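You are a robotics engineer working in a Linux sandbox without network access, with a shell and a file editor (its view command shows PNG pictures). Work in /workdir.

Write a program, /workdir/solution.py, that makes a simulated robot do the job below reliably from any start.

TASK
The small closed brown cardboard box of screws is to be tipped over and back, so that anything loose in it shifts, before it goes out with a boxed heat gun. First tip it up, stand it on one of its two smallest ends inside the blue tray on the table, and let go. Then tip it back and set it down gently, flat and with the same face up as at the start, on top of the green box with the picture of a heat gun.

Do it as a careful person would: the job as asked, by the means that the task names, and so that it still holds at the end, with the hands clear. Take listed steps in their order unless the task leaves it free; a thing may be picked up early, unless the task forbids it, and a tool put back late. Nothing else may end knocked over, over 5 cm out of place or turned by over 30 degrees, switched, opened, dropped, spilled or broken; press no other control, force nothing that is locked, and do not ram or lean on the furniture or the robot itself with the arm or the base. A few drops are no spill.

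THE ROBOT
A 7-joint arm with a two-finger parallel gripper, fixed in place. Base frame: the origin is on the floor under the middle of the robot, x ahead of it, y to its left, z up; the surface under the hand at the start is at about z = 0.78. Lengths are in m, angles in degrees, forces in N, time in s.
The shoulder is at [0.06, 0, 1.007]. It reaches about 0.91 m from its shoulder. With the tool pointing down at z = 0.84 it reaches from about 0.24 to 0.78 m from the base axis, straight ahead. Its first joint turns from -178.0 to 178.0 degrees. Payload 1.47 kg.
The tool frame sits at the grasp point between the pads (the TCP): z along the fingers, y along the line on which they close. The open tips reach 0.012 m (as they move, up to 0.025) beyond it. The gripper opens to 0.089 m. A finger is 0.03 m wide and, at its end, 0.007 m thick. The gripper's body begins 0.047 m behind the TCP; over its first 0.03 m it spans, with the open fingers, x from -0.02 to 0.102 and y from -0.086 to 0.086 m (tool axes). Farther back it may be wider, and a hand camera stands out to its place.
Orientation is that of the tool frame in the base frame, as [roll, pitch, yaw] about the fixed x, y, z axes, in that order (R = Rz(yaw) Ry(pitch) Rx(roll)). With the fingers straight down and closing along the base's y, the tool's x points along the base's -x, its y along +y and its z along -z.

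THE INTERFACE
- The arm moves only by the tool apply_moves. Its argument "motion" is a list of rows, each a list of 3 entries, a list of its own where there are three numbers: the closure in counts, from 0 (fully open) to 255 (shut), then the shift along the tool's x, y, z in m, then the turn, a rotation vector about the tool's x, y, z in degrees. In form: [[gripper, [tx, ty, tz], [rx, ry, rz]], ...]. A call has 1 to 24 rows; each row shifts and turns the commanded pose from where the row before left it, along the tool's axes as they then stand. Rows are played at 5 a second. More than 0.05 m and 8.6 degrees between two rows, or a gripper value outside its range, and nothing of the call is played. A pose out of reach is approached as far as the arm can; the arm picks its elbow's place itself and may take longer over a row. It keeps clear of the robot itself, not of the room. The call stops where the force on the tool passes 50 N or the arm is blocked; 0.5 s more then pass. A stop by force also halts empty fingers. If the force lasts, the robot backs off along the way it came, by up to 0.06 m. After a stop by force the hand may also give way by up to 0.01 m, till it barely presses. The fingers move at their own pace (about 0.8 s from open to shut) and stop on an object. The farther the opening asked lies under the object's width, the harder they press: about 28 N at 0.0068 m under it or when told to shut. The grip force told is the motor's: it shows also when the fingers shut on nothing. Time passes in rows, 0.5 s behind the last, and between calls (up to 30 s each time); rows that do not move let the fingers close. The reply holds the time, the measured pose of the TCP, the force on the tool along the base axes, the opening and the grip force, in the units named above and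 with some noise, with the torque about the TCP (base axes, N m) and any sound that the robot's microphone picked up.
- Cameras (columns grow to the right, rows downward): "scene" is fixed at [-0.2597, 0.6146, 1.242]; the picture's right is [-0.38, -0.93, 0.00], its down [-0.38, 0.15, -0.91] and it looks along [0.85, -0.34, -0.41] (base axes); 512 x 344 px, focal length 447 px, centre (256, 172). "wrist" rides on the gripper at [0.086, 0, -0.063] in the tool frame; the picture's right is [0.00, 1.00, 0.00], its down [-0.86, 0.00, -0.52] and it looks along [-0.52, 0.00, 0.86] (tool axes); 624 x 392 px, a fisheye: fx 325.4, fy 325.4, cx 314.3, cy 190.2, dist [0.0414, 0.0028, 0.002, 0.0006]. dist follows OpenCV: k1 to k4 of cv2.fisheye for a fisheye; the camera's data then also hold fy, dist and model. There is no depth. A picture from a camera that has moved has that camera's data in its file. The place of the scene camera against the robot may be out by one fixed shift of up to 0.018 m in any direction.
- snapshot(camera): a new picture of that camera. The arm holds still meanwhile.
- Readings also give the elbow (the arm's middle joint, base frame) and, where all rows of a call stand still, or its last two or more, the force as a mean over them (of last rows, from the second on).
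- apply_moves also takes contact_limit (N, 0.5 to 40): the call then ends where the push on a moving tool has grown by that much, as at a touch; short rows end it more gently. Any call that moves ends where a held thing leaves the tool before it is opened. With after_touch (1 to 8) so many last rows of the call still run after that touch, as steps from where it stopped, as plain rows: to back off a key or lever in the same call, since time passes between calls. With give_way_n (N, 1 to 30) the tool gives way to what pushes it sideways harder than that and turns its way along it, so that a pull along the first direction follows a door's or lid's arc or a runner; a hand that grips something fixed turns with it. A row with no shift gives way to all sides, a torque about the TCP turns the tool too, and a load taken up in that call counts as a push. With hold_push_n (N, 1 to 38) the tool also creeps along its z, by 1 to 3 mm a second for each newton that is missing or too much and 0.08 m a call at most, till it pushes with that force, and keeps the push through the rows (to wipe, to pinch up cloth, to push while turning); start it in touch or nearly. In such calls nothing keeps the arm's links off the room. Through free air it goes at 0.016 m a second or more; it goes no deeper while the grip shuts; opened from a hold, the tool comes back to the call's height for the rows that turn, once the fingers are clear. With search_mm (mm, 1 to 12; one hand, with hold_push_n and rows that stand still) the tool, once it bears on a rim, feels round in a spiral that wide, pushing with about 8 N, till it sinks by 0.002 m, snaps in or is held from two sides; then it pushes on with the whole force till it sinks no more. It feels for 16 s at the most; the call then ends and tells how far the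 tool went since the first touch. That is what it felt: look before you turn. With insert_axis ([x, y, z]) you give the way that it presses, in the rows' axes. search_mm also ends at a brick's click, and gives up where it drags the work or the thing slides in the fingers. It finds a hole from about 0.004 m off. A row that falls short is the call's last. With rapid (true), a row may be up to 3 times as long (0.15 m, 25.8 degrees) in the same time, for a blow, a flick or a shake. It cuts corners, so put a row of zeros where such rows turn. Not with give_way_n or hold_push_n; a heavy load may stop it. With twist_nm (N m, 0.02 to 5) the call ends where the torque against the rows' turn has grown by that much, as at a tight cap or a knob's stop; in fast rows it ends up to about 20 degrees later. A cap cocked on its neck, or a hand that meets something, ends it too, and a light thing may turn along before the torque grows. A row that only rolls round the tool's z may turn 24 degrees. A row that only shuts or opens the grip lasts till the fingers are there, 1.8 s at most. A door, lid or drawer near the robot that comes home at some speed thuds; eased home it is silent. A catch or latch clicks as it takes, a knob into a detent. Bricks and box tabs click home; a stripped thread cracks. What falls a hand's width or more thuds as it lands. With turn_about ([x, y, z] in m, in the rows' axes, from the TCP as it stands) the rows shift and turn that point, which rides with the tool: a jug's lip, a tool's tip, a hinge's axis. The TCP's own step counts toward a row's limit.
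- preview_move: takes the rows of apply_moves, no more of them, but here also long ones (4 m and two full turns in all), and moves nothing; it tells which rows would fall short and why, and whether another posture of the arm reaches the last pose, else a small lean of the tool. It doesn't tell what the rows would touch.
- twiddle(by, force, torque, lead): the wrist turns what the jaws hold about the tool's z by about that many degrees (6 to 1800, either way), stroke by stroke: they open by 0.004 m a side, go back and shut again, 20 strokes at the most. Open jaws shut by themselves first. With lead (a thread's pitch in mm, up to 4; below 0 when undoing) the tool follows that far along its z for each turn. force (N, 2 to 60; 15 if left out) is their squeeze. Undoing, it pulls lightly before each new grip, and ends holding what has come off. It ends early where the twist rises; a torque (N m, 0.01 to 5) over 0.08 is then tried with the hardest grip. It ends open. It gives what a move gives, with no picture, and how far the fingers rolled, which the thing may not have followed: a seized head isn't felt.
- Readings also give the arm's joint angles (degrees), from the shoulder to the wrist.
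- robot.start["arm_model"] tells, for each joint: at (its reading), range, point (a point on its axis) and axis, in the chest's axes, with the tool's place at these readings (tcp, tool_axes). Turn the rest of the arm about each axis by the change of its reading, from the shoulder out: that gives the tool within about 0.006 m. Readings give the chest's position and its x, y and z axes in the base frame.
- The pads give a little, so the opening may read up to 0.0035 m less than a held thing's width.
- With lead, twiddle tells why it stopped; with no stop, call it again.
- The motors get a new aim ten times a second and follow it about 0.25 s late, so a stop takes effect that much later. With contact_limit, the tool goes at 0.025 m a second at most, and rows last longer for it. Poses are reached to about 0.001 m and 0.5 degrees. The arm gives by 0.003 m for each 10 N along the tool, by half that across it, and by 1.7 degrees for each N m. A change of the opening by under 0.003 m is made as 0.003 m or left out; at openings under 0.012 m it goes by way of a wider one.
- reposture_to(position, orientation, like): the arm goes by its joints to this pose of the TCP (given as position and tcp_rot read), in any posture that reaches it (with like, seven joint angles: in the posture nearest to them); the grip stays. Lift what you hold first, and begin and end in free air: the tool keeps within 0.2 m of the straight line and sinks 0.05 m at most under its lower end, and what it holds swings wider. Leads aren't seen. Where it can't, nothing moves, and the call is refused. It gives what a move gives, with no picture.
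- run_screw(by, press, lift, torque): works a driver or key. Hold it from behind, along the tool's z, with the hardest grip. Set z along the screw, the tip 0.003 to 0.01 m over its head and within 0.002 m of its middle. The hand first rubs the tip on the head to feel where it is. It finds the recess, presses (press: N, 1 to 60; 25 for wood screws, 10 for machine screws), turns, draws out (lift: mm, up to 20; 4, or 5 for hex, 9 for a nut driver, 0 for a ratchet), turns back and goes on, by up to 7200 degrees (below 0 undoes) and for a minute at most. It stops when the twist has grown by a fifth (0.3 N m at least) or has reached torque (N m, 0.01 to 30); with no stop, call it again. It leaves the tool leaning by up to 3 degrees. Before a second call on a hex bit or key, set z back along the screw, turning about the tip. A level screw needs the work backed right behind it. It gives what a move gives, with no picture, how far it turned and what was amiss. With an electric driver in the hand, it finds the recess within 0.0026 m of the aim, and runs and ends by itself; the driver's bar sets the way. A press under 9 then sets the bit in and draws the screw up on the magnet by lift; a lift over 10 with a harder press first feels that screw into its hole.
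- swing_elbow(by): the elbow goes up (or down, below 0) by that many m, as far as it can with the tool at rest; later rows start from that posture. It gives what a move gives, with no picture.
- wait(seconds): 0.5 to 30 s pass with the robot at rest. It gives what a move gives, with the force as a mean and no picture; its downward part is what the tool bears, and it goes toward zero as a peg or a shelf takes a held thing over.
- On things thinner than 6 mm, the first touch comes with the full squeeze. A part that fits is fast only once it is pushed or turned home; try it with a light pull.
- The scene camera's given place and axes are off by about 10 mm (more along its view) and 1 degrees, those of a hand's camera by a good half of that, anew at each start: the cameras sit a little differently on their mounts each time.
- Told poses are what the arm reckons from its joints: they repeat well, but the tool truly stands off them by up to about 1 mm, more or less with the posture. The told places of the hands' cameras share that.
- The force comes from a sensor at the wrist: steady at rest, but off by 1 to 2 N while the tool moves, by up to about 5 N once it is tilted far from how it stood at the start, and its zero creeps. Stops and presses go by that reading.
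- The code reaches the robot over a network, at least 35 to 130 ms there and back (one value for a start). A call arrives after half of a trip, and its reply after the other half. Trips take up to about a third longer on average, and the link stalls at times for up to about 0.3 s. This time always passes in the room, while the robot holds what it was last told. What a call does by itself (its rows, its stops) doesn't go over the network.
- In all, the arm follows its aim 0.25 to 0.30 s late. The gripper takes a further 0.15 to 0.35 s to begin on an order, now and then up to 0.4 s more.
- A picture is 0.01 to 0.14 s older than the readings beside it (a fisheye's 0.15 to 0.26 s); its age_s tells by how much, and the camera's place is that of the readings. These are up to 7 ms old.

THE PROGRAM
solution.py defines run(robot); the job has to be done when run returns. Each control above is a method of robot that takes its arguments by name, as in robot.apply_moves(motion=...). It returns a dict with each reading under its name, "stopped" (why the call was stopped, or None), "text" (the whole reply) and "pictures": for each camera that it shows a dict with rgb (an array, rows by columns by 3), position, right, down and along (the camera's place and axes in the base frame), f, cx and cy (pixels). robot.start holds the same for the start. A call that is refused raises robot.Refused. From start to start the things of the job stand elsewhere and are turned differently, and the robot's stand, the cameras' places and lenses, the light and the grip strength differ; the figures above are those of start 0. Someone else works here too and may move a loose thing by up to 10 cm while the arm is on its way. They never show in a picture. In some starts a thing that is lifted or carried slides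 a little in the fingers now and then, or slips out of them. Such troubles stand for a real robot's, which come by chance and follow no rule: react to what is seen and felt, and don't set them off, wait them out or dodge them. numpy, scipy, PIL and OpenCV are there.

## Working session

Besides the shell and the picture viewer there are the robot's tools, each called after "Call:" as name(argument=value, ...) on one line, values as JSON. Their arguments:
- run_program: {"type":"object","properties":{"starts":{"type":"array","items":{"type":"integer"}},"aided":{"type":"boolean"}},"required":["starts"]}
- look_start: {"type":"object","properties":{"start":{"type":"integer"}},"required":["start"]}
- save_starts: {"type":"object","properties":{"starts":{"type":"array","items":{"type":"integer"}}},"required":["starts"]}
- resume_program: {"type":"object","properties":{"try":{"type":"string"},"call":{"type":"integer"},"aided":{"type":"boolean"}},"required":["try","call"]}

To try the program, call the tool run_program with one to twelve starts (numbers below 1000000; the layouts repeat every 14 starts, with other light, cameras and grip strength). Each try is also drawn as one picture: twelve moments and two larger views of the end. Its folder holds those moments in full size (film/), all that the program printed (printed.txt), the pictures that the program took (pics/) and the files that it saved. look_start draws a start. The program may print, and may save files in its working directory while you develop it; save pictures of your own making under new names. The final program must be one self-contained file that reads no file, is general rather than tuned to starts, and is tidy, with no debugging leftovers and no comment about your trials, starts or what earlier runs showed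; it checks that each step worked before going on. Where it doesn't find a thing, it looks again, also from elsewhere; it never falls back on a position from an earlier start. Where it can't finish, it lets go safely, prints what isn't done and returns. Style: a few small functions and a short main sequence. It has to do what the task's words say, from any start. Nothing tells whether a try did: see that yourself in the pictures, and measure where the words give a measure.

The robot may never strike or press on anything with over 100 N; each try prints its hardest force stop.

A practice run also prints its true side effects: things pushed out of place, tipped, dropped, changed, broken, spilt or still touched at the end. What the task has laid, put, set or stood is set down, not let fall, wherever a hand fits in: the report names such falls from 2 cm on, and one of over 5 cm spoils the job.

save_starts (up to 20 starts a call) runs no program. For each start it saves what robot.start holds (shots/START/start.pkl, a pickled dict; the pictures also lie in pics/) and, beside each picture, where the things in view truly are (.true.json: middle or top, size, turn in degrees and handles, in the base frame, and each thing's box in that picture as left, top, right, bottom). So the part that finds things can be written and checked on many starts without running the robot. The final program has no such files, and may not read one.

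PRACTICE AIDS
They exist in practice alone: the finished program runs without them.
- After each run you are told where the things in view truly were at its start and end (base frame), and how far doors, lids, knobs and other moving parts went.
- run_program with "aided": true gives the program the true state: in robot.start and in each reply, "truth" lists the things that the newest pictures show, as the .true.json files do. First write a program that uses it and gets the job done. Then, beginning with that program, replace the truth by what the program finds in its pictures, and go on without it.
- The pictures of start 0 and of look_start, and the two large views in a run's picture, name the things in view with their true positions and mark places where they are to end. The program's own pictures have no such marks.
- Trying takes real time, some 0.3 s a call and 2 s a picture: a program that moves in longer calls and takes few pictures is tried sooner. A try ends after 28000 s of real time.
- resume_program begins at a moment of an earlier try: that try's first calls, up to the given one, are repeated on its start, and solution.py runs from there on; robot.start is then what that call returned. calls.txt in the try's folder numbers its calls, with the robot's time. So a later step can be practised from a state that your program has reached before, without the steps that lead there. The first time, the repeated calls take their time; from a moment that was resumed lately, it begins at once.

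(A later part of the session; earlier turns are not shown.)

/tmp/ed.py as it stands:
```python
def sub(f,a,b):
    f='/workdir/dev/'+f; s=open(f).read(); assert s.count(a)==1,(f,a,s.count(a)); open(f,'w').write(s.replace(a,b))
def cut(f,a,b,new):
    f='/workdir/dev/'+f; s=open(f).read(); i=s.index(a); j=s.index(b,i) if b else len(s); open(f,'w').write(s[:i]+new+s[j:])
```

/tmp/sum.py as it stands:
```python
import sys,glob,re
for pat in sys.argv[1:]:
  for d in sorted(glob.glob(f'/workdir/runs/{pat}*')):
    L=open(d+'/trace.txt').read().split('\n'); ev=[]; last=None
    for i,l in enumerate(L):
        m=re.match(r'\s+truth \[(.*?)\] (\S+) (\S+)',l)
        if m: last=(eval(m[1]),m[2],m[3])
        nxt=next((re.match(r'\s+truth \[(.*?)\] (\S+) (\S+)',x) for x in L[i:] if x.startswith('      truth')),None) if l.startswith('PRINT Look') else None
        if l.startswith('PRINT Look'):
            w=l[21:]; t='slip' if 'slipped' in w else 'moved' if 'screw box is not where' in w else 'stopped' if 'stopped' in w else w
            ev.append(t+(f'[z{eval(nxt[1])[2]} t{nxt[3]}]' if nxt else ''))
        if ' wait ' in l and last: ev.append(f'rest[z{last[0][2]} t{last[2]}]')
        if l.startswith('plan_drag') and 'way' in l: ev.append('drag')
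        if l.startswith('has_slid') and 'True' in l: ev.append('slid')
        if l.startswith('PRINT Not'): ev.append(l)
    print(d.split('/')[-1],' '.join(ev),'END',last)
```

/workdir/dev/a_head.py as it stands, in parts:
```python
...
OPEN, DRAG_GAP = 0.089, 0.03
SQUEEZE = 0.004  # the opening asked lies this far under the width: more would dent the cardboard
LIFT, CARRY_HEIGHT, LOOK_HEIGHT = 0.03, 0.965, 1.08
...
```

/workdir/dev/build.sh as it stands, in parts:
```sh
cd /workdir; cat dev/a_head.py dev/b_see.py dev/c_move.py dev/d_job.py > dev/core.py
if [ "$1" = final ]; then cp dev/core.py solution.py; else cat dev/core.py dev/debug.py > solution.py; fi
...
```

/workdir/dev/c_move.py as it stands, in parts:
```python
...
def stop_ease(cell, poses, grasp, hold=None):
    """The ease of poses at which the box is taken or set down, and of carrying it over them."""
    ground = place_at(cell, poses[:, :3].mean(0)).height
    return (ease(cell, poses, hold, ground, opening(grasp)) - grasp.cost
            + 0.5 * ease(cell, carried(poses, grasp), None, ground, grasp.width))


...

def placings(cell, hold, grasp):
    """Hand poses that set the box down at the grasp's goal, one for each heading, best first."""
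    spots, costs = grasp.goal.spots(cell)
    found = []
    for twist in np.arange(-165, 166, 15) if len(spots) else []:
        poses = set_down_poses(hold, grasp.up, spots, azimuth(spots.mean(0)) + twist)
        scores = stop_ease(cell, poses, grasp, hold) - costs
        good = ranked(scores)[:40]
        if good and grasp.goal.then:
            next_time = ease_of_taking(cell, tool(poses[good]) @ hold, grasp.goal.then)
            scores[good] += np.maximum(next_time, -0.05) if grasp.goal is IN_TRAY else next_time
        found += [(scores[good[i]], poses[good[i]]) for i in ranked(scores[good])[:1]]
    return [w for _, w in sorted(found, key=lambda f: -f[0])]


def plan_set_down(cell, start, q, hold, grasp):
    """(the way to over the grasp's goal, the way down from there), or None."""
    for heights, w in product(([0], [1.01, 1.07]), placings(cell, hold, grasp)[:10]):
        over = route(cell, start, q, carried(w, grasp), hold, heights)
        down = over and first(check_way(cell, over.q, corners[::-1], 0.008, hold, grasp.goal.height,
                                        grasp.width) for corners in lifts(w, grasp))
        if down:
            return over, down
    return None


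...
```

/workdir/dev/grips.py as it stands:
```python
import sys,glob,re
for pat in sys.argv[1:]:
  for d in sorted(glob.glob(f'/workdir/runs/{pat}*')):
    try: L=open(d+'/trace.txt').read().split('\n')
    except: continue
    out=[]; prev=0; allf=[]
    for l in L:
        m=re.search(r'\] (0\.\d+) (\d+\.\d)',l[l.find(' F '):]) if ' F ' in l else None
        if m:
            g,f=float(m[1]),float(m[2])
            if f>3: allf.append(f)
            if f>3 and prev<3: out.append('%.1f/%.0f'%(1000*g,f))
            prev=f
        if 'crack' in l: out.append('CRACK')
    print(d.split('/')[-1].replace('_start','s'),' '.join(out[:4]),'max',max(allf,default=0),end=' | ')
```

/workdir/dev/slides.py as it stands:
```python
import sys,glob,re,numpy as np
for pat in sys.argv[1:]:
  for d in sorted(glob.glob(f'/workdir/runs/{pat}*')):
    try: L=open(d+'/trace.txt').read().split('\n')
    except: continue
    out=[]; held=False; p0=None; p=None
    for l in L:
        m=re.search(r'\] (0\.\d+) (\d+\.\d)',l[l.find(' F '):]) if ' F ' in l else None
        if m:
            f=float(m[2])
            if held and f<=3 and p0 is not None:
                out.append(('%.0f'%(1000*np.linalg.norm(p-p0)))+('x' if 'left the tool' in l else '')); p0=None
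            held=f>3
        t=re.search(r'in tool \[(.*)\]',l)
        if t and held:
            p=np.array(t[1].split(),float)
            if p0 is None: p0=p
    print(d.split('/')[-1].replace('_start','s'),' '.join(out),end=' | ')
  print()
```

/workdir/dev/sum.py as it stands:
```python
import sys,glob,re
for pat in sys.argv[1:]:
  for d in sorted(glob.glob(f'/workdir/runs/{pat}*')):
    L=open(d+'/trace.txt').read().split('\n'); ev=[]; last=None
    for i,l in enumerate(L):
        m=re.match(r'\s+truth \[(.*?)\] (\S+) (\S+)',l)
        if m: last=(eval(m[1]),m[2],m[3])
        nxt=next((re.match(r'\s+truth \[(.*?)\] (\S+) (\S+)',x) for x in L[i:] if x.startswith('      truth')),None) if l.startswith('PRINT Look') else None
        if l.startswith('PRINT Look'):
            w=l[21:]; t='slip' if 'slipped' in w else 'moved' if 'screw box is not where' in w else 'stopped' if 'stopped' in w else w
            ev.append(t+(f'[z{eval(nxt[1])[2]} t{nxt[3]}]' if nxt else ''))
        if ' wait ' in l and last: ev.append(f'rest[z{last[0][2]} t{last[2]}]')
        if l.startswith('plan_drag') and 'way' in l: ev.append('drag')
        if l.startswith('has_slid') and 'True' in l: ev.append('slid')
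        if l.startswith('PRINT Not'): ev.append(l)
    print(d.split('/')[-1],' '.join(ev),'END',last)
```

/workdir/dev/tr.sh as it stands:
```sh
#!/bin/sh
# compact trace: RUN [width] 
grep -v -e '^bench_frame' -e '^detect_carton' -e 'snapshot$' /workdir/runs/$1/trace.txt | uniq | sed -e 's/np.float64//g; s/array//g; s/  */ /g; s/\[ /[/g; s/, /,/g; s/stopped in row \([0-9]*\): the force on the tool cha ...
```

Call:
resume_program(try="015_start74", call=39, aided=true)

```text
start 74: the program ran to its end; ended at 258 s after 45 calls; force stops 0; side effects: none; picture: runs/023_start74/film.png
truly, at the start (base frame, m): small screw box middle [0.133, 0.561, 0.797], turned -37.0 degrees; parts tray top [0.327, 0.463, 0.784], turned -129.0 degrees; sample heat gun box middle [0.549, 0.215, 0.82], turned -135.0 degrees; parts tray middle [0.327, 0.463, 0.84], turned -129.0 degrees
truly, at the end (base frame, m): small screw box middle [0.159, 0.603, 0.797], turned -40.0 degrees; sample heat gun box middle [0.549, 0.215, 0.82], turned -135.0 degrees; parts tray middle [0.327, 0.463, 0.84], turned -129.0 degrees; heat gun middle [-0.082, 0.826, 0.816], turned -65.0 degrees
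65.5 67 0.0688 10.1 -> 0.0688 10.2 probe at 67: 0.0691 4.2 []
65 69 0.0688 12.7 -> 0.0688 12.2 probe at 67: 0.0691 5.5 []
64.5 70 0.0688 12.9 -> 0.0688 12.8 probe at 67: 0.0691 4.7 []
64 72 0.0688 12.8 -> 0.0688 13.3 probe at 67: 0.0691 5.4 []
63.5 73 0.0684 15.0 -> 0.0684 14.6 probe at 67: 0.0691 5.9 []
63 74 0.0688 15.9 -> 0.0684 15.6 probe at 67: 0.0691 5.8 []
62 77 0.0684 16.5 -> 0.0684 17.3 probe at 67: 0.0691 5.4 []
61 80 0.068 20.3 -> 0.068 20.8 probe at 67: 0.0688 4.4 []
60 83 0.0677 19.8 -> 0.0677 20.0 probe at 67: 0.0688 4.0 []
```

```bash
cd /workdir/dev; python3 - <<'E'
from ed import *
sub('a_head.py','SQUEEZE = 0.004 ','SQUEEZE = 0.0055 ')
sub('c_move.py','def placings(cell, hold, grasp):','def placings(cell, start, hold, grasp):')
sub('c_move.py','''        scores = stop_ease(cell, poses, grasp, hold) - costs
''','''        scores = stop_ease(cell, poses, grasp, hold) - costs - 2e-5 * abs(poses[:, 3] - start[3])
''')
sub('c_move.py','placings(cell, hold, grasp)[:10]','placings(cell, start, hold, grasp)[:10]')
E
sh build.sh; cat plan_test.py rand_test.py
```

```text
1100 dev/core.py
import sys, time
sys.path.insert(0,'/workdir/dev')
import core
from core import *
from truth import *
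np.set_printoptions(suppress=True, precision=3, linewidth=200)
FAR={}
class R:
    def __init__(s,k): s.start=shot(k)
HG={6:((-0.047,0.861,0.816),-65)}
def make(k, rng=None):
    L=layout(k); c=Cell(R(k%14))
    c.tray=pose(L['tray'][0],L['tray'][1]*UP); c.carton=pose(L['gun'][0],L['gun'][1]*UP); c.box=pose(L['box'][0],L['box'][1]*UP); c.box[2,3]=0.7975
    n=(L['bin'][0][:2]@ahead(45)[:2]) if 'bin' in L else (L['tray'][0][:2]@ahead(45)[:2])
    n=BENCH.get(k%14,n)
    c.bench=(pose(n*ahead(45),45*UP),0.38)
    g=c.grid; c.bare=abs(g@ahead(45)-n-0*g[...,2])<0.185
    for T,h in ((c.tray,(.17,.12)),(c.carton,(.145,.12))): c.bare&=~np.all(abs(carry(inv(T),g)[...,:2])<h,-1)
    pts=[]
    if 'hg' in L:
        T=pose(L['hg'][0],L['hg'][1]*UP)
        pts+=list(carry(T,np.array(list(product(np.arange(-.12,.121,.01),np.arange(-.1,.101,.01),(-.016,.014,.034))))))
        c.bare&=~np.all(abs(carry(inv(T),g)[...,:2])<(.13,.11),-1)
    b=L.get('bin')
    if b is None: b=(L['gun'][0]+0.3*ahead(-43),-43)
    T=pose((*b[0][:2],0.84),b[1]*UP)
    pts+=list(carry(T,np.array(list(product(np.arange(-.185,.156,.01),np.arange(-.105,.106,.01),(-.04,-.015,.01,.035,.06))))))
    c.bare&=~np.all(abs(carry(inv(T),g)[...,:2])<(.16,.11),-1)
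    c.clutter=cKDTree(np.array(pts).reshape(-1,3))
    return c
BENCH={}
import pickle,os
if os.path.exists('/workdir/dev/bench.pkl'): BENCH=pickle.load(open('/workdir/dev/bench.pkl','rb'))
def look(c):
    p=c.box[:3,3]; h=azimuth(p); w=np.r_[p[:2]-0.08*ahead(h)[:2],1.08,h,31]
    c.arm.w=w; c.arm.q=c.arm.joints(np.array([h,0,0,110,0,40,0.]),[w]*8)[0][-1]
def sim(c,goals=(IN_TRAY,ON_CARTON)):
    look(c); log=[]
    for goal in goals:
        for _ in range(9):
            places=next_places(c,goal)
            g=first(plan_transfer(c,p) for p in places)
            if g:
                g=g[0]
                w=grasp_poses(c.box[None],g)[0]; hold=inv(tool(w))@c.box; way=reach(c,w,opening(g)); lift=plan_lift(c,w,way.q,hold,g)
                over,down=plan_set_down(c,lift.corners[-1],lift.q,hold,g); b0=c.box
                e=down.corners[-1]; c.box=tool(raised(e,-LIFT))@hold; c.arm.w=hover(c,raised(e,-LIFT)); c.arm.q=c.arm.joints(down.q,[c.arm.w]*3)[0][-1]
                log.append('%s(%+.0f>%+.0f d%.2f z%.2f tw%+.0f>%+.0f f%.0f)'%('T' if g.goal is places[0] else 'R' if g.goal is places[1] else 'B',g.tilt,e[4],norm(b0[:2,3]-c.box[:2,3]),over.corners[:,2].max(),w[3]-azimuth(w),e[3]-azimuth(e),1000*clearance(c,w[None],None,place_at(c,w[:3]).height,opening(g)).min()))
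                if g.goal is goal: break
                continue
            press=plan_drag(c,places[1])
            if not press: return False,log
            cs=press[1]; c.box=tool(cs[-1])@inv(tool(cs[0]))@c.box; look(c)
            log.append('D(%.2f %+.0f)'%(norm(cs[1,:2]-cs[0,:2]),cs[0,4]))
        else: return False,log
    return True,log
if __name__=='__main__':
    for k in range(14):
        c=make(k); t=time.time(); ok,log=sim(c); print(k,ok,'%.1fs'%(time.time()-t),' '.join(log),flush=True)
from plan_test import *
mode=sys.argv[1]; rng=np.random.default_rng(int(sys.argv[2])); N=int(sys.argv[3]); bad=0; from collections import Counter; C=Counter()
RESTS=[((0,0,0),0.035),((180,0,0),0.035),((0,90,0),0.07),((90,0,0),0.1)]
def case(mode,seed):
    rng=np.random.default_rng(seed); k=seed%14; c=make(k); goals=(IN_TRAY,ON_CARTON)
    while True:
        if mode=='mover':
            B=slid(c.box0 if hasattr(c,'box0') else c.box,*(rng.uniform(0.03,0.1)*ahead(rng.uniform(0,360))[:2]),rng.uniform(-30,30)); g=TABLE
        else:
            turn,h=RESTS[rng.choice(4,p=[.4,.25,.25,.1])]
            p={'tray':carry(c.tray,[rng.uniform(-.13,.13),rng.uniform(-.08,.08),0])[0],'bench':carry(c.tray,[rng.uniform(-.3,.3),rng.uniform(-.3,.3),0])[0],'carton':carry(c.carton,[rng.uniform(-.125,.125),rng.uniform(-.1,.1),0])[0]}[mode]
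            g={'tray':TRAY_FLOOR,'bench':TABLE,'carton':CARTON_TOP}[mode]
            B=pose((p[0],p[1],g+h/2),rng.uniform(0,360)*UP)@pose(turn=turn)
            if rng.random()<.5 or mode=='carton': goals=(ON_CARTON,)
        pts=carry(B,np.array(list(product(np.linspace(-.5,.5,5),repeat=3)))*SIZE); pts[:,2]=np.maximum(pts[:,2],g+0.012)
        if c.distance(pts).min()>0.001 and place_at(c,B[:3,3]).height==g and within(c.bench[0],B[:3,3],(0.17,2)): break
    c.box=B; return c,goals
if __name__=='__main__':
  for seed in range(int(sys.argv[2]),int(sys.argv[2])+N):
    c,goals=case(mode,seed); B=c.box.copy(); t=time.time(); ok,log=sim(c,goals); key=''.join(l[0] for l in log)+('' if ok else '!'); C[key]+=1
    if not ok or len(log)>4: print(seed,ok,'up',upward(B),carry(inv(c.tray),B[:3,3])[0].round(2),len(goals),'%.0fs'%(time.time()-t),' '.join(log[:4]),flush=True)
  print(mode,dict(C))
```

Call:
run_program(starts=[126,127,128,129,130,131,132,133,134,135,136,137], aided=true)

```text
start 126: the program ran to its end; ended at 164 s after 75 calls; force stops 0; side effects: none; picture: runs/024_start126/film.png
truly, at the start (base frame, m): small screw box middle [0.291, 0.565, 0.797], turned 61.0 degrees; sample heat gun box middle [0.66, 0.123, 0.82], turned 56.0 degrees; parts tray middle [0.455, 0.348, 0.84], turned -152.0 degrees
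truly, at the end (base frame, m): small screw box middle [0.663, 0.12, 0.877], turned -49.0 degrees; sample heat gun box middle [0.66, 0.123, 0.82], turned 56.0 degrees; parts tray middle [0.868, -0.104, 0.84], turned -43.0 degrees; parts tray middle [0.455, 0.348, 0.84], turned -152.0 degrees
truly, parts that move: heat gun switch slides from 0 (shut) to 16 (open) mm: 0 at the start, 0 to 0 on the way, 0 at the end
Looking again: the screw box is not where it was.
Looking again: the screw box slipped out of the fingers.
Done: the screw box stood on end in the tray and now lies on the heat gun box.
It fell on the way, so which face is up was judged from how it rolled.

start 127: the program ran to its end; ended at 143 s after 69 calls; force stops 0; side effects: none; picture: runs/024_start127/film.png
truly, at the start (base frame, m): small screw box middle [0.378, 0.542, 0.797], turned 6.0 degrees; parts tray top [0.47, 0.264, 0.784], turned -99.0 degrees; sample heat gun box middle [0.75, 0.014, 0.82], turned -135.0 degrees; parts tray middle [0.47, 0.264, 0.84], turned -99.0 degrees
truly, at the end (base frame, m): small screw box middle [0.747, 0.014, 0.877], turned -119.0 degrees; sample heat gun box middle [0.75, 0.014, 0.82], turned -135.0 degrees; parts tray middle [0.962, -0.198, 0.84], turned -43.0 degrees; parts tray middle [0.47, 0.264, 0.84], turned -99.0 degrees
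Done: the screw box stood on end in the tray and now lies on the heat gun box.

start 128: the program ran to its end; ended at 106 s after 49 calls; force stops 0; side effects: none; picture: runs/024_start128/film.png
truly, at the start (base frame, m): small screw box middle [0.211, 0.414, 0.797], turned -77.0 degrees; parts tray top [0.442, 0.203, 0.784], turned 60.0 degrees; sample heat gun box middle [0.605, -0.01, 0.82], turned 43.0 degrees; parts tray middle [0.442, 0.203, 0.84], turned 60.0 degrees
truly, at the end (base frame, m): small screw box middle [0.605, -0.009, 0.877], turned -166.0 degrees; sample heat gun box middle [0.605, -0.01, 0.82], turned 43.0 degrees; parts tray middle [0.442, 0.203, 0.84], turned 60.0 degrees; parts tray middle [0.879, -0.186, 0.84], turned -43.0 degrees
Done: the screw box stood on end in the tray and now lies on the heat gun box.

start 129: the program ran to its end; ended at 137 s after 64 calls; force stops 0; side effects: none; picture: runs/024_start129/film.png
truly, at the start (base frame, m): small screw box middle [0.246, 0.533, 0.797], turned 57.0 degrees; parts tray top [0.481, 0.39, 0.784], turned 22.0 degrees; sample heat gun box middle [0.695, 0.2, 0.82], turned -135.0 degrees; parts tray middle [0.481, 0.39, 0.84], turned 22.0 degrees
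truly, at the end (base frame, m): small screw box middle [0.682, 0.211, 0.877], turned 77.0 degrees; sample heat gun box middle [0.695, 0.2, 0.82], turned -135.0 degrees; parts tray middle [0.481, 0.39, 0.84], turned 22.0 degrees; parts tray middle [0.907, -0.012, 0.84], turned -43.0 degrees
truly, parts that move: heat gun switch slides from 0 (shut) to 16 (open) mm: 0 at the start, 0 to 0 on the way, 0 at the end
Looking again: the screw box is not where it was.
Done: the screw box stood on end in the tray and now lies on the heat gun box.

start 130: the program ran to its end; ended at 150 s after 71 calls; force stops 0; side effects: none; picture: runs/024_start130/film.png
truly, at the start (base frame, m): small screw box middle [0.133, 0.561, 0.797], turned -37.0 degrees; parts tray top [0.327, 0.463, 0.784], turned -129.0 degrees; sample heat gun box middle [0.549, 0.215, 0.82], turned -135.0 degrees; parts tray middle [0.327, 0.463, 0.84], turned -129.0 degrees
truly, at the end (base frame, m): small screw box middle [0.554, 0.216, 0.877], turned -96.0 degrees; sample heat gun box middle [0.549, 0.215, 0.82], turned -135.0 degrees; parts tray middle [0.327, 0.463, 0.84], turned -129.0 degrees; parts tray middle [0.761, 0.003, 0.84], turned -43.0 degrees
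truly, parts that move: heat gun switch slides from 0 (shut) to 16 (open) mm: 0 at the start, 0 to 0 on the way, 0 at the end
Looking again: the screw box is not where it was.
Done: the screw box stood on end in the tray and now lies on the heat gun box.

start 131: the program ran to its end; ended at 277 s after 134 calls; force stops 0; side effects: none; picture: runs/024_start131/film.png
truly, at the start (base frame, m): small screw box middle [0.207, 0.47, 0.797], turned 178.0 degrees; parts tray top [0.395, 0.26, 0.784], turned -97.0 degrees; sample heat gun box middle [0.675, -0.009, 0.82], turned -140.0 degrees; parts tray middle [0.395, 0.26, 0.84], turned -97.0 degrees
truly, at the end (base frame, m): small screw box middle [0.654, -0.013, 0.877], turned 89.0 degrees; sample heat gun box middle [0.675, -0.009, 0.82], turned -140.0 degrees; parts tray middle [0.892, -0.199, 0.84], turned -43.0 degrees; parts tray middle [0.395, 0.259, 0.84], turned -97.0 degrees
truly, parts that move: heat gun switch slides from 0 (shut) to 16 (open) mm: 0 at the start, 0 to 0 on the way, 0 at the end
Looking again: the screw box is not where it was.
Looking again: there is no free way to set the screw box down.
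Done: the screw box stood on end in the tray and now lies on the heat gun box.
It fell on the way, so which face is up was judged from how it rolled.

start 132: the program ran to its end; ended at 136 s after 63 calls; force stops 0; side effects: none; picture: runs/024_start132/film.png
truly, at the start (base frame, m): small screw box middle [0.126, 0.694, 0.797], turned -135.0 degrees; parts tray top [0.352, 0.547, 0.784], turned -61.0 degrees; sample heat gun box middle [0.529, 0.306, 0.82], turned -135.0 degrees; parts tray middle [0.741, 0.093, 0.84], turned -43.0 degrees
truly, at the end (base frame, m): small screw box middle [0.521, 0.316, 0.877], turned 153.0 degrees; parts tray top [0.352, 0.547, 0.784], turned -61.0 degrees; sample heat gun box middle [0.529, 0.306, 0.82], turned -135.0 degrees; parts tray middle [0.352, 0.547, 0.84], turned -61.0 degrees; parts tray middle [0.741, 0.093, 0.84], turned -43.0 degrees
truly, parts that move: heat gun switch slides from 0 (shut) to 16 (open) mm: 0 at the start, 0 to 0 on the way, 0 at the end
Looking again: the fingertips did not meet the screw box.
Done: the screw box stood on end in the tray and now lies on the heat gun box.

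start 133: the program ran to its end; ended at 503 s after 219 calls; force stops 0; side effects: none; picture: runs/024_start133/film.png
truly, at the start (base frame, m): small screw box middle [0.088, 0.591, 0.797], turned -135.0 degrees; sample heat gun box middle [0.491, 0.202, 0.82], turned -135.0 degrees; parts tray middle [0.228, 0.414, 0.84], turned -107.0 degrees
truly, at the end (base frame, m): small screw box middle [0.496, 0.208, 0.877], turned 70.0 degrees; sample heat gun box middle [0.491, 0.202, 0.82], turned -135.0 degrees; parts tray middle [0.228, 0.414, 0.84], turned -107.0 degrees; parts tray middle [0.703, -0.01, 0.84], turned -43.0 degrees
truly, parts that move: heat gun switch slides from 0 (shut) to 16 (open) mm: 0 at the start, 0 to 0 on the way, 0 at the end
Looking again: the screw box slipped out of the fingers.
Looking again: the screw box slipped out of the fingers.
Looking again: the screw box slipped out of the fingers.
Looking again: the screw box slipped out of the fingers.
Looking again: the screw box slipped out of the fingers.
Looking again: the screw box slipped out of the fingers.
Looking again: the screw box slipped out of the fingers.
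Done: the screw box stood on end in the tray and now lies on the heat gun box.
It fell on the way, so which face is up was judged from how it rolled.

start 134: the program ran to its end; ended at 100 s after 47 calls; force stops 0; side effects: none; picture: runs/024_start134/film.png
truly, at the start (base frame, m): small screw box middle [0.144, 0.499, 0.797], turned -71.0 degrees; parts tray top [0.416, 0.327, 0.784], turned -39.0 degrees; sample heat gun box middle [0.562, 0.067, 0.82], turned -135.0 degrees; parts tray middle [0.416, 0.327, 0.84], turned -39.0 degrees
truly, at the end (base frame, m): small screw box middle [0.559, 0.042, 0.877], turned -113.0 degrees; sample heat gun box middle [0.562, 0.067, 0.82], turned -135.0 degrees; parts tray middle [0.416, 0.327, 0.84], turned -39.0 degrees; parts tray middle [0.774, -0.145, 0.84], turned -43.0 degrees
truly, parts that move: heat gun switch slides from 0 (shut) to 16 (open) mm: 0 at the start, 0 to 0 on the way, 0 at the end
Done: the screw box stood on end in the tray and now lies on the heat gun box.

start 135: the program ran to its end; ended at 111 s after 49 calls; force stops 0; side effects: none; picture: runs/024_start135/film.png
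truly, at the start (base frame, m): small screw box middle [0.228, 0.438, 0.797], turned -137.0 degrees; sample heat gun box middle [0.692, 0.072, 0.82], turned -135.0 degrees
truly, at the end (base frame, m): small screw box middle [0.677, 0.059, 0.877], turned -113.0 degrees; sample heat gun box middle [0.692, 0.072, 0.82], turned -135.0 degrees; parts tray middle [0.543, 0.34, 0.84], turned -39.0 degrees; parts tray middle [0.904, -0.14, 0.84], turned -43.0 degrees
Done: the screw box stood on end in the tray and now lies on the heat gun box.

start 136: the program ran to its end; ended at 104 s after 51 calls; force stops 0; side effects: none; picture: runs/024_start136/film.png
truly, at the start (base frame, m): small screw box middle [0.38, 0.548, 0.797], turned 73.0 degrees; parts tray top [0.433, 0.248, 0.784], turned -136.0 degrees; sample heat gun box middle [0.693, 0.035, 0.82], turned 48.0 degrees; parts tray middle [0.433, 0.248, 0.84], turned -136.0 degrees
truly, at the end (base frame, m): small screw box middle [0.693, 0.034, 0.877], turned 63.0 degrees; sample heat gun box middle [0.693, 0.035, 0.82], turned 48.0 degrees; parts tray middle [0.433, 0.248, 0.84], turned -136.0 degrees; parts tray middle [0.921, -0.158, 0.84], turned -43.0 degrees
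Done: the screw box stood on end in the tray and now lies on the heat gun box.

start 137: the program ran to its end; ended at 142 s after 67 calls; force stops 0; side effects: none; picture: runs/024_start137/film.png
truly, at the start (base frame, m): small screw box middle [0.125, 0.695, 0.797], turned -135.0 degrees; parts tray top [0.265, 0.477, 0.784], turned -51.0 degrees; sample heat gun box middle [0.528, 0.306, 0.82], turned -135.0 degrees; parts tray middle [0.265, 0.477, 0.84], turned -51.0 degrees
truly, at the end (base frame, m): small screw box middle [0.53, 0.306, 0.877], turned 92.0 degrees; sample heat gun box middle [0.528, 0.306, 0.82], turned -135.0 degrees; parts tray middle [0.265, 0.477, 0.84], turned -51.0 degrees; parts tray middle [0.74, 0.094, 0.84], turned -43.0 degrees
truly, parts that move: heat gun switch slides from 0 (shut) to 16 (open) mm: 0 at the start, 0 to 0 on the way, 0 at the end
Done: the screw box stood on end in the tray and now lies on the heat gun box.
```

```bash
cd /workdir/dev; python3 sum.py 024; python3 grips.py 024 | tr '|' '\n'; python3 slides.py 024; sh tr.sh 024_start131 170 | sed -n '38,175p'
```

```text
024_start126 moved[z0.797 t0] rest[z0.834 t90] slip[z0.801 t0] rest[z0.877 t0] END ((0.663, 0.12, 0.877), '-49.0', '0')
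024_start127 rest[z0.797 t0] rest[z0.834 t90] rest[z0.877 t0] END ((0.747, 0.014, 0.877), '-119.0', '0')
024_start128 rest[z0.834 t90] rest[z0.877 t0] END ((0.605, -0.009, 0.877), '-166.0', '0')
024_start129 moved[z0.797 t0] rest[z0.834 t90] rest[z0.877 t0] END ((0.682, 0.211, 0.877), '77.0', '0')
024_start130 moved[z0.797 t0] drag rest[z0.834 t90] rest[z0.877 t0] END ((0.554, 0.216, 0.877), '-96.0', '0')
024_start131 moved[z0.797 t0] rest[z0.797 t0] slid rest[z0.834 t90] slid rest[z0.834 t90] slid there is no free way to set the screw box down.[z0.934 t28] drag rest[z0.877 t0] END ((0.654, -0.013, 0.877), '89.0', '0')
024_start132 drag the fingertips did not meet the screw box.[z0.797 t0] rest[z0.834 t90] rest[z0.877 t0] END ((0.521, 0.316, 0.877), '153.0', '0')
024_start133 rest[z0.797 t0] slip[z0.801 t0] slip[z0.801 t0] rest[z0.797 t0] slip[z0.801 t0] slip[z0.801 t0] slip[z0.801 t0] rest[z0.801 t0] slip[z0.801 t0] slip[z0.801 t0] rest[z0.834 t90] rest[z0.877 t0] END ((0.496, 0.208, 0.877), '70.0', '0')
024_start134 rest[z0.834 t90] rest[z0.877 t0] END ((0.559, 0.042, 0.877), '-113.0', '0')
024_start135 rest[z0.834 t90] rest[z0.877 t0] END ((0.677, 0.059, 0.877), '-113.0', '0')
024_start136 rest[z0.834 t90] rest[z0.877 t0] END ((0.693, 0.034, 0.877), '63.0', '0')
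024_start137 rest[z0.797 t0] rest[z0.834 t90] rest[z0.877 t0] END ((0.53, 0.306, 0.877), '92.0', '0')
024s126 68.9/13 69.2/13 69.2/13 max 13.5 
 024s127 68.8/17 68.8/16 68.8/17 max 17.9 
 024s128 69.1/15 69.1/15 max 15.1 
 024s129 69.3/10 69.3/12 max 12.6 
 024s130 68.9/16 69.7/18 max 18.3 
 024s131 68.8/11 68.8/11 34.4/13 69.2/11 max 13.7 
 024s132 69.2/10 69.2/11 max 11.1 
 024s133 69.3/12 68.7/12 69.3/12 69.6/12 max 12.6 
 024s134 69.2/12 69.2/13 max 12.9 
 024s135 69.3/11 69.3/12 max 11.6 
 024s136 68.8/16 68.8/16 max 17.2 
 024s137 68.8/15 68.8/15 68.8/15 max 15.8 
 024s126 6 0x 1 | 024s127 2 2 2 | 024s128 1 2 | 024s129 2 1 | 024s130 1 1 | 024s131 3 33 31 34x 1 | 024s132 31 2 | 024s133 1 2x 0x 0 2x 1x 2x 1 0x 0x 3 1 | 024s134 2 1 | 024s135 1 1 | 024s136 2 0 | 024s137 0 1 1 | 
plan_transfer (tray_spots/0.96) -> None 0.3s
plan_transfer (bench_spots/0.00) -> (G(front[-0. -1. -0.] tilt 7.5 carry 7.5 up[0. 0. 1.] w0.07),way) 2.8s
 #26 11 57.4 [0.1886,0.5213,0.8748] [179.8,-7.5,88.8]  0.0888 0.0 
 truth [0.187,0.522,0.797] 179.0 0 in tool [-0.009 -0.002 0.077]
track  -> T([0.1877 0.5192 0.7975] rv[0. 0. 179.]) proof 0.96 0.1s
 #28 3 58.8 [0.1875,0.519,0.8752] [-179.7,-7.7,89.3]  0.0888 0.0 
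 #29 5 6 62.7 [0.1881,0.5189,0.8045] [179.8,-7.5,88.8]  0.0888 0.1 
 truth [0.187,0.522,0.797] 179.0 0 in tool [0.002 -0.001 0.008]
track  -> T([0.1878 0.5188 0.7975] rv[0. 0. 179.]) proof 0.95 0.1s
 #31 3 6 64.1 [0.188,0.519,0.8046] [179.8,-7.5,88.8]  0.0888 0.1 
 #32 6 66.3 [0.188,0.519,0.8052] [179.8,-7.2,88.7]  0.0688 10.6 
 truth [0.188,0.522,0.798] 179.0 0 in tool [0.002 -0. 0.008]
 #33 5 67.9 [0.1879,0.5195,0.8351] [-179.7,-7.3,88.7]  0.0688 10.7 
 truth [0.188,0.522,0.827] 179.0 1 in tool [0.001 0. 0.008]
has_slid () -> False T([-0.0011 -0.0002 0.0076] rv[-172.8 0.2 -90.3]) 0.2s
 #35 8 73.0 [0.1799,0.5197,0.8348] [-179.8,-7.8,47.8]  0.0688 10.3 
 truth [0.182,0.522,0.824] 138.0 0 in tool [0.002 0. 0.011]
has_slid () -> False T([-0.0011 -0.0002 0.0076] rv[-172.8 0.2 -90.3]) 0.2s
 #37 4 8 74.7 [0.1807,0.5195,0.8359] [-180.0,-7.3,47.1]  0.0688 10.8 
 truth [0.183,0.522,0.824] 137.0 0 in tool [0.002 -0. 0.012]
 #38 18 2.5 78.9 [0.1806,0.5202,0.8092] [180.0,-7.4,47.6]  0.0688 10.4 
 truth [0.183,0.523,0.798] 138.0 0 in tool [0.002 -0. 0.012]
 #39 18 2.5 80.0 [0.1801,0.5197,0.8088] [179.9,-7.4,47.2]  0.0688 11.1 TOUCH 3
 truth [0.182,0.522,0.798] 137.0 0 in tool [0.002 -0. 0.011]
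 #40 6 82.4 [0.1801,0.5199,0.8089] [179.7,-6.9,47.3]  0.0888 0.0 
 truth [0.182,0.522,0.797] 137.0 0 in tool [0.001 -0. 0.012]
 #41 7 84.4 [0.1809,0.5192,0.8791] [-179.6,-7.1,47.2]  0.0888 0.1 
 #42 wait 0 86.5 [0.181,0.5192,0.879] [-179.6,-7.1,47.2]  0.0888 0.1 
 truth [0.182,0.522,0.797] 137.0 0 in tool [-0.007 -0.001 0.082]
track  -> T([0.1821 0.5199 0.7975] rv[0. 0. 137.5]) proof 0.95 0.1s
plan_transfer (tray_spots/0.96) -> (G(front[-0. -1. -0.] tilt 52.5 carry 52.5 up[0. 1. 0.] w0.07),way) 1.0s
 #44 9 90.1 [0.1623,0.4991,0.8782] [179.9,-52.5,47.6]  0.0888 0.1 
 truth [0.182,0.522,0.797] 137.0 0 in tool [-0.046 -0.001 0.073]
track  -> T([0.1827 0.5203 0.7975] rv[0. 0. 137.4]) proof 0.96 0.1s
 #46 3 91.6 [0.1648,0.4999,0.8774] [179.9,-52.4,47.6]  0.0888 0.0 
 #47 5 6 95.3 [0.1639,0.4992,0.8083] [179.9,-52.5,47.6]  0.0888 0.1 
 truth [0.182,0.522,0.797] 137.0 0 in tool [0.009 -0.002 0.03 ]
track  -> T([0.1825 0.5204 0.7975] rv[0. 0. 137.3]) proof 0.96 0.1s
 #49 3 6 96.8 [0.1627,0.4995,0.8071] [179.9,-52.5,47.1]  0.0888 0.0 
 #50 6 99.2 [0.1626,0.4995,0.8073] [179.9,-52.5,47.0]  0.0688 10.7 
 truth [0.183,0.522,0.798] 137.0 0 in tool [0.011 -0. 0.03 ]
 #51 11 102.1 [0.1632,0.4999,0.9656] [179.9,-52.5,47.0]  0.0688 13.2 
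 truth [0.182,0.521,0.943] 137.0 16 in tool [-0.001 -0.001 0.036]
has_slid () -> True T([-0.0048 0.0003 0.0371] rv[-116.8 0.4 -90.1]) 0.2s
 #53 22 108.7 [0.4063,0.261,0.9642] [-180.0,-52.8,112.8]  0.0688 13.2 
 truth [0.395,0.287,0.942] -157.0 16 in tool [-0.001 -0. 0.036]
has_slid () -> False T([-0.0048 0.0003 0.0371] rv[-116.8 0.4 -90.1]) 0.2s
track (blue tray) -> T([0.3962 0.2575 0.84 ] rv[0. 0. 82.9]) proof 0.97 0.1s
 #55 14 8 113.7 [0.4056,0.2594,0.8951] [-179.9,-27.3,112.4]  0.0688 13.5 
 truth [0.399,0.274,0.863] -158.0 41 in tool [-0. -0. 0.036]
 #56 13 8 117.7 [0.4046,0.2601,0.8963] [179.9,26.6,112.5]  0.0688 13.4 
 truth [0.401,0.269,0.834] -157.0 91 in tool [0.036 -0. 0.051]
 #57 19 2.5 118.6 [0.4044,0.2602,0.8963] [-180.0,26.7,112.6]  0.0688 13.4 TOUCH 2
 #58 6 121.6 [0.4044,0.2601,0.8973] [-180.0,26.7,112.6]  0.0888 0.1 
 truth [0.401,0.268,0.834] -157.0 90 in tool [0.036 -0. 0.053]
 #59 7 123.6 [0.4044,0.2603,0.9671] [-180.0,26.7,112.6]  0.0888 0.0 
 #60 wait 0 125.6 [0.4044,0.2602,0.967] [-180.0,26.7,112.6]  0.0888 0.1 
 truth [0.401,0.268,0.834] -157.0 90 in tool [0.067 -0. 0.115]
track  -> None proof 0.93 0.1s
 #62 18 130.1 [0.347,0.1955,1.0796] [-179.8,-31.2,34.4]  0.0888 0.0 
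 truth [0.401,0.268,0.834] -157.0 90 in tool [-0.054 -0.028 0.254]
search  -> (T([0.4007 0.2664 0.834 ] rv[90. -0. 22.7]),.) 0.8s
name_faces () -> T([0.4007 0.2664 0.834 ] rv[90. 0. -157.3]) last T([0.4127 0.241 0.834 ] rv[90. 0. -157.5]) fell False 0.0s
plan_transfer (carton_spots/0.96) -> None 0.5s
plan_transfer (tray_spots/0.00) -> (G(front[-1. -0. -0.] tilt 7.5 carry 7.5 up[0. 1. 0.] w0.035),way) 1.3s
 #64 6 135.2 [0.3469,0.1947,1.0797] [-179.9,-31.2,34.4]  0.0548 0.1 
 #65 9 137.6 [0.4007,0.2666,0.9395] [179.8,-7.5,22.5]  0.0548 0.0 
 truth [0.401,0.268,0.834] -157.0 90 in tool [-0.013 -0.002 0.105]
track  -> T([0.4007 0.2669 0.834 ] rv[90. 0. -157.3]) proof 0.93 0.1s
 #67 3 139.0 [0.4005,0.2665,0.9406] [-179.8,-7.1,22.9]  0.0548 0.0 
 #68 5 6 143.2 [0.4014,0.2673,0.8614] [179.9,-7.5,23.0]  0.0548 0.2 
 #69 6 145.4 [0.4015,0.2675,0.8616] [179.9,-7.5,22.4]  0.0344 13.1 
 #70 4 146.8 [0.4012,0.2671,0.8926] [180.0,-7.7,22.5]  0.0344 13.1 
 truth [0.401,0.267,0.865] -158.0 90 in tool [-0.004 0. 0.027]
has_slid () -> False T([-0.0045 0.0002 0.0272] rv[-90.1 7.5 179.6]) 0.2s
 #72 11 150.8 [0.3742,0.2458,0.892] [-179.9,-7.8,-37.3]  0.0344 13.1 
 truth [0.378,0.243,0.834] 143.0 90 in tool [-0.003 0. 0.058]
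has_slid () -> True T([-0.0034 0.0002 0.0583] rv[-90.1 7.1 179.6]) 0.1s
 #74 11 154.7 [0.4105,0.2391,0.9212] [-179.9,-7.3,22.7]  0.0344 13.5 
 truth [0.414,0.241,0.864] -157.0 90 in tool [-0.003 -0. 0.057]
has_slid () -> False T([-0.0034 0.0002 0.0583] rv[-90.1 7.1 179.6]) 0.2s
 #76 4 8 156.4 [0.4092,0.2393,0.922] [-179.9,-7.3,22.6]  0.0344 13.6 
 truth [0.413,0.241,0.864] -157.0 90 in tool [-0.003 -0. 0.058]
 #77 18 2.5 160.6 [0.4094,0.2389,0.8947] [-179.9,-7.3,22.6]  0.0344 13.7 
 truth [0.413,0.241,0.837] -157.0 90 in tool [-0.003 -0. 0.058]
 #78 18 2.5 162.0 [0.4097,0.2398,0.8926] [-180.0,-6.6,22.2]  0.0344 13.1 TOUCH 5
 truth [0.413,0.241,0.835] -158.0 90 in tool [-0.003 0. 0.058]
 #79 6 164.2 [0.4097,0.2398,0.8926] [-180.0,-6.6,22.2]  0.0548 0.1 
 truth [0.412,0.241,0.834] -158.0 90 in tool [-0.004 -0. 0.059]
 #80 7 166.2 [0.4087,0.2395,0.9624] [-180.0,-6.6,22.1]  0.0548 0.1 
 #81 wait 0 168.3 [0.4087,0.2395,0.9623] [-180.0,-6.6,22.1]  0.0548 0.1 
 truth [0.412,0.241,0.834] -158.0 90 in tool [-0.011 -0. 0.128]
track  -> T([0.4119 0.2393 0.834 ] rv[90. -0. -157.5]) proof 0.89 0.1s
plan_transfer (carton_spots/0.96) -> (G(front[0. 0. 1.] tilt -30.0 carry 60.0 up[0. 0. 1.] w0.07),way) 0.2s
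 #83 6 171.2 [0.4087,0.2395,0.9623] [-180.0,-6.6,22.1]  0.0888 0.1 
 #84 16 175.0 [0.409,0.248,0.9407] [-180.0,30.1,112.9]  0.0888 0.0 
 truth [0.412,0.241,0.834] -158.0 90 in tool [0.047 0. 0.096]
track  -> T([0.4137 0.2375 0.834 ] rv[90. -0. -157.8]) proof 0.96 0.1s
 #86 3 176.5 [0.41,0.2466,0.9395] [-180.0,30.1,112.4]  0.0888 0.0 
 #87 5 6 180.6 [0.4105,0.2465,0.862] [179.8,29.8,111.7]  0.0888 0.1 
 #88 6 183.0 [0.4105,0.2466,0.8624] [179.8,29.8,111.7]  0.0692 10.6 
 truth [0.413,0.241,0.834] -158.0 90 in tool [0.009 0. 0.028]
 #89 13 186.2 [0.41,0.2463,0.8924] [179.9,-24.9,111.9]  0.0688 13.2 
 truth [0.4,0.272,0.84] -158.0 59 in tool [0.003 0. 0.059]
 #90 13 189.4 [0.4109,0.2466,0.9642] [179.6,-60.2,111.8]  0.0688 13.0 
 truth [0.392,0.294,0.934] -158.0 28 in tool [-0.001 -0. 0.059]
has_slid () -> True T([-0.0027 -0.0005 0.0595] rv[-93.1 0.2 -90.4]) 0.1s
PRINT Looking again: there is no free way to set the screw box down.
 truth [0.392,0.294,0.934] -158.0 28 in tool [-0.001 -0. 0.059]
has_slid () -> False T([-0.0027 -0.0005 0.0595] rv[-93.1 0.2 -90.4]) 0.2s
 truth [0.392,0.294,0.934] -158.0 28 in tool [-0.001 -0. 0.059]
has_slid () -> False T([-0.0027 -0.0005 0.0595] rv[-93.1 0.2 -90.4]) 0.2s
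 truth [0.392,0.294,0.934] -158.0 28 in tool [-0.001 -0. 0.059]
has_slid () -> False T([-0.0027 -0.0005 0.0595] rv[-93.1 0.2 -90.4]) 0.2s
 #95 7 193.8 [0.3922,0.309,0.965] [-179.5,-59.7,82.4]  0.0688 13.2 
 truth [0.398,0.36,0.934] 174.0 28 in tool [-0.001 -0. 0.06 ]
has_slid () -> False T([-0.0027 -0.0005 0.0595] rv[-93.1 0.2 -90.4]) 0.1s
 #97 22 8 197.3 [0.3931,0.3106,0.9268] [-180.0,-39.2,82.5]  0.0632 0.1 stopped in row 11: the held thing left the tool; the commanded pose is ['stopped in row 11: the hel
 truth [0.392,0.313,0.801] 172.0 0 in tool [-0.078 -0.001 0.099]
 #98 6 199.7 [0.393,0.3107,0.9263] [-180.0,-39.2,82.5]  0.0888 0.1 
 #99 7 201.7 [0.3933,0.3101,0.9965] [-180.0,-39.2,82.5]  0.0888 0.1 
let_go () -> None 2.2s
 #100 9 204.1 [0.3374,0.2592,1.1195] [-180.0,-0.2,82.4]  0.0888 0.0 
 #101 repos 0 206.4 [0.3615,0.2318,1.1198] [179.8,-9.8,67.7]  0.0888 0.1 
 #102 8 208.6 [0.3318,0.2085,1.0797] [-179.7,-30.9,37.4]  0.0888 0.2 
 truth [0.392,0.313,0.801] 172.0 0 in tool [-0.048 -0.045 0.297]
search (blue tray) -> (T([0.3958 0.2578 0.84 ] rv[0. 0. 82.9]),.) 0.4s
 #104 14 212.4 [0.5943,-0.0095,1.081] [-179.8,-31.0,-1.1]  0.0888 0.1 
 truth [0.392,0.313,0.801] 172.0 0 in tool [-0.323 -0.318 0.134]
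search (heat gun box) -> (T([0.6767 -0.0112 0.82 ] rv[0. 0. -140.]),.) 0.3s
 #106 16 216.6 [0.3414,0.2879,1.079] [179.8,-31.1,45.3]  0.0888 0.1 
 truth [0.392,0.313,0.801] 172.0 0 in tool [-0.098 0.017 0.266]
search  -> (T([0.3921 0.3114 0.8015] rv[0. 0. -8.]),.) 1.0s
name_faces () -> T([0.3921 0.3114 0.8015] rv[0. 0. 172.]) last T([0.3965 0.3447 0.892 ] rv[47.9 0.1 173. ]) fell True 0.0s
plan_transfer (carton_spots/0.96) -> None 0.0s
plan_transfer (tray_spots/0.00) -> None 0.0s
plan_transfer (bench_spots/0.96) -> None 0.0s
plan_drag (tray_spots/0.00) -> (way,[[0.3966 0.2915 0.8422 43.1548 15. ]
```

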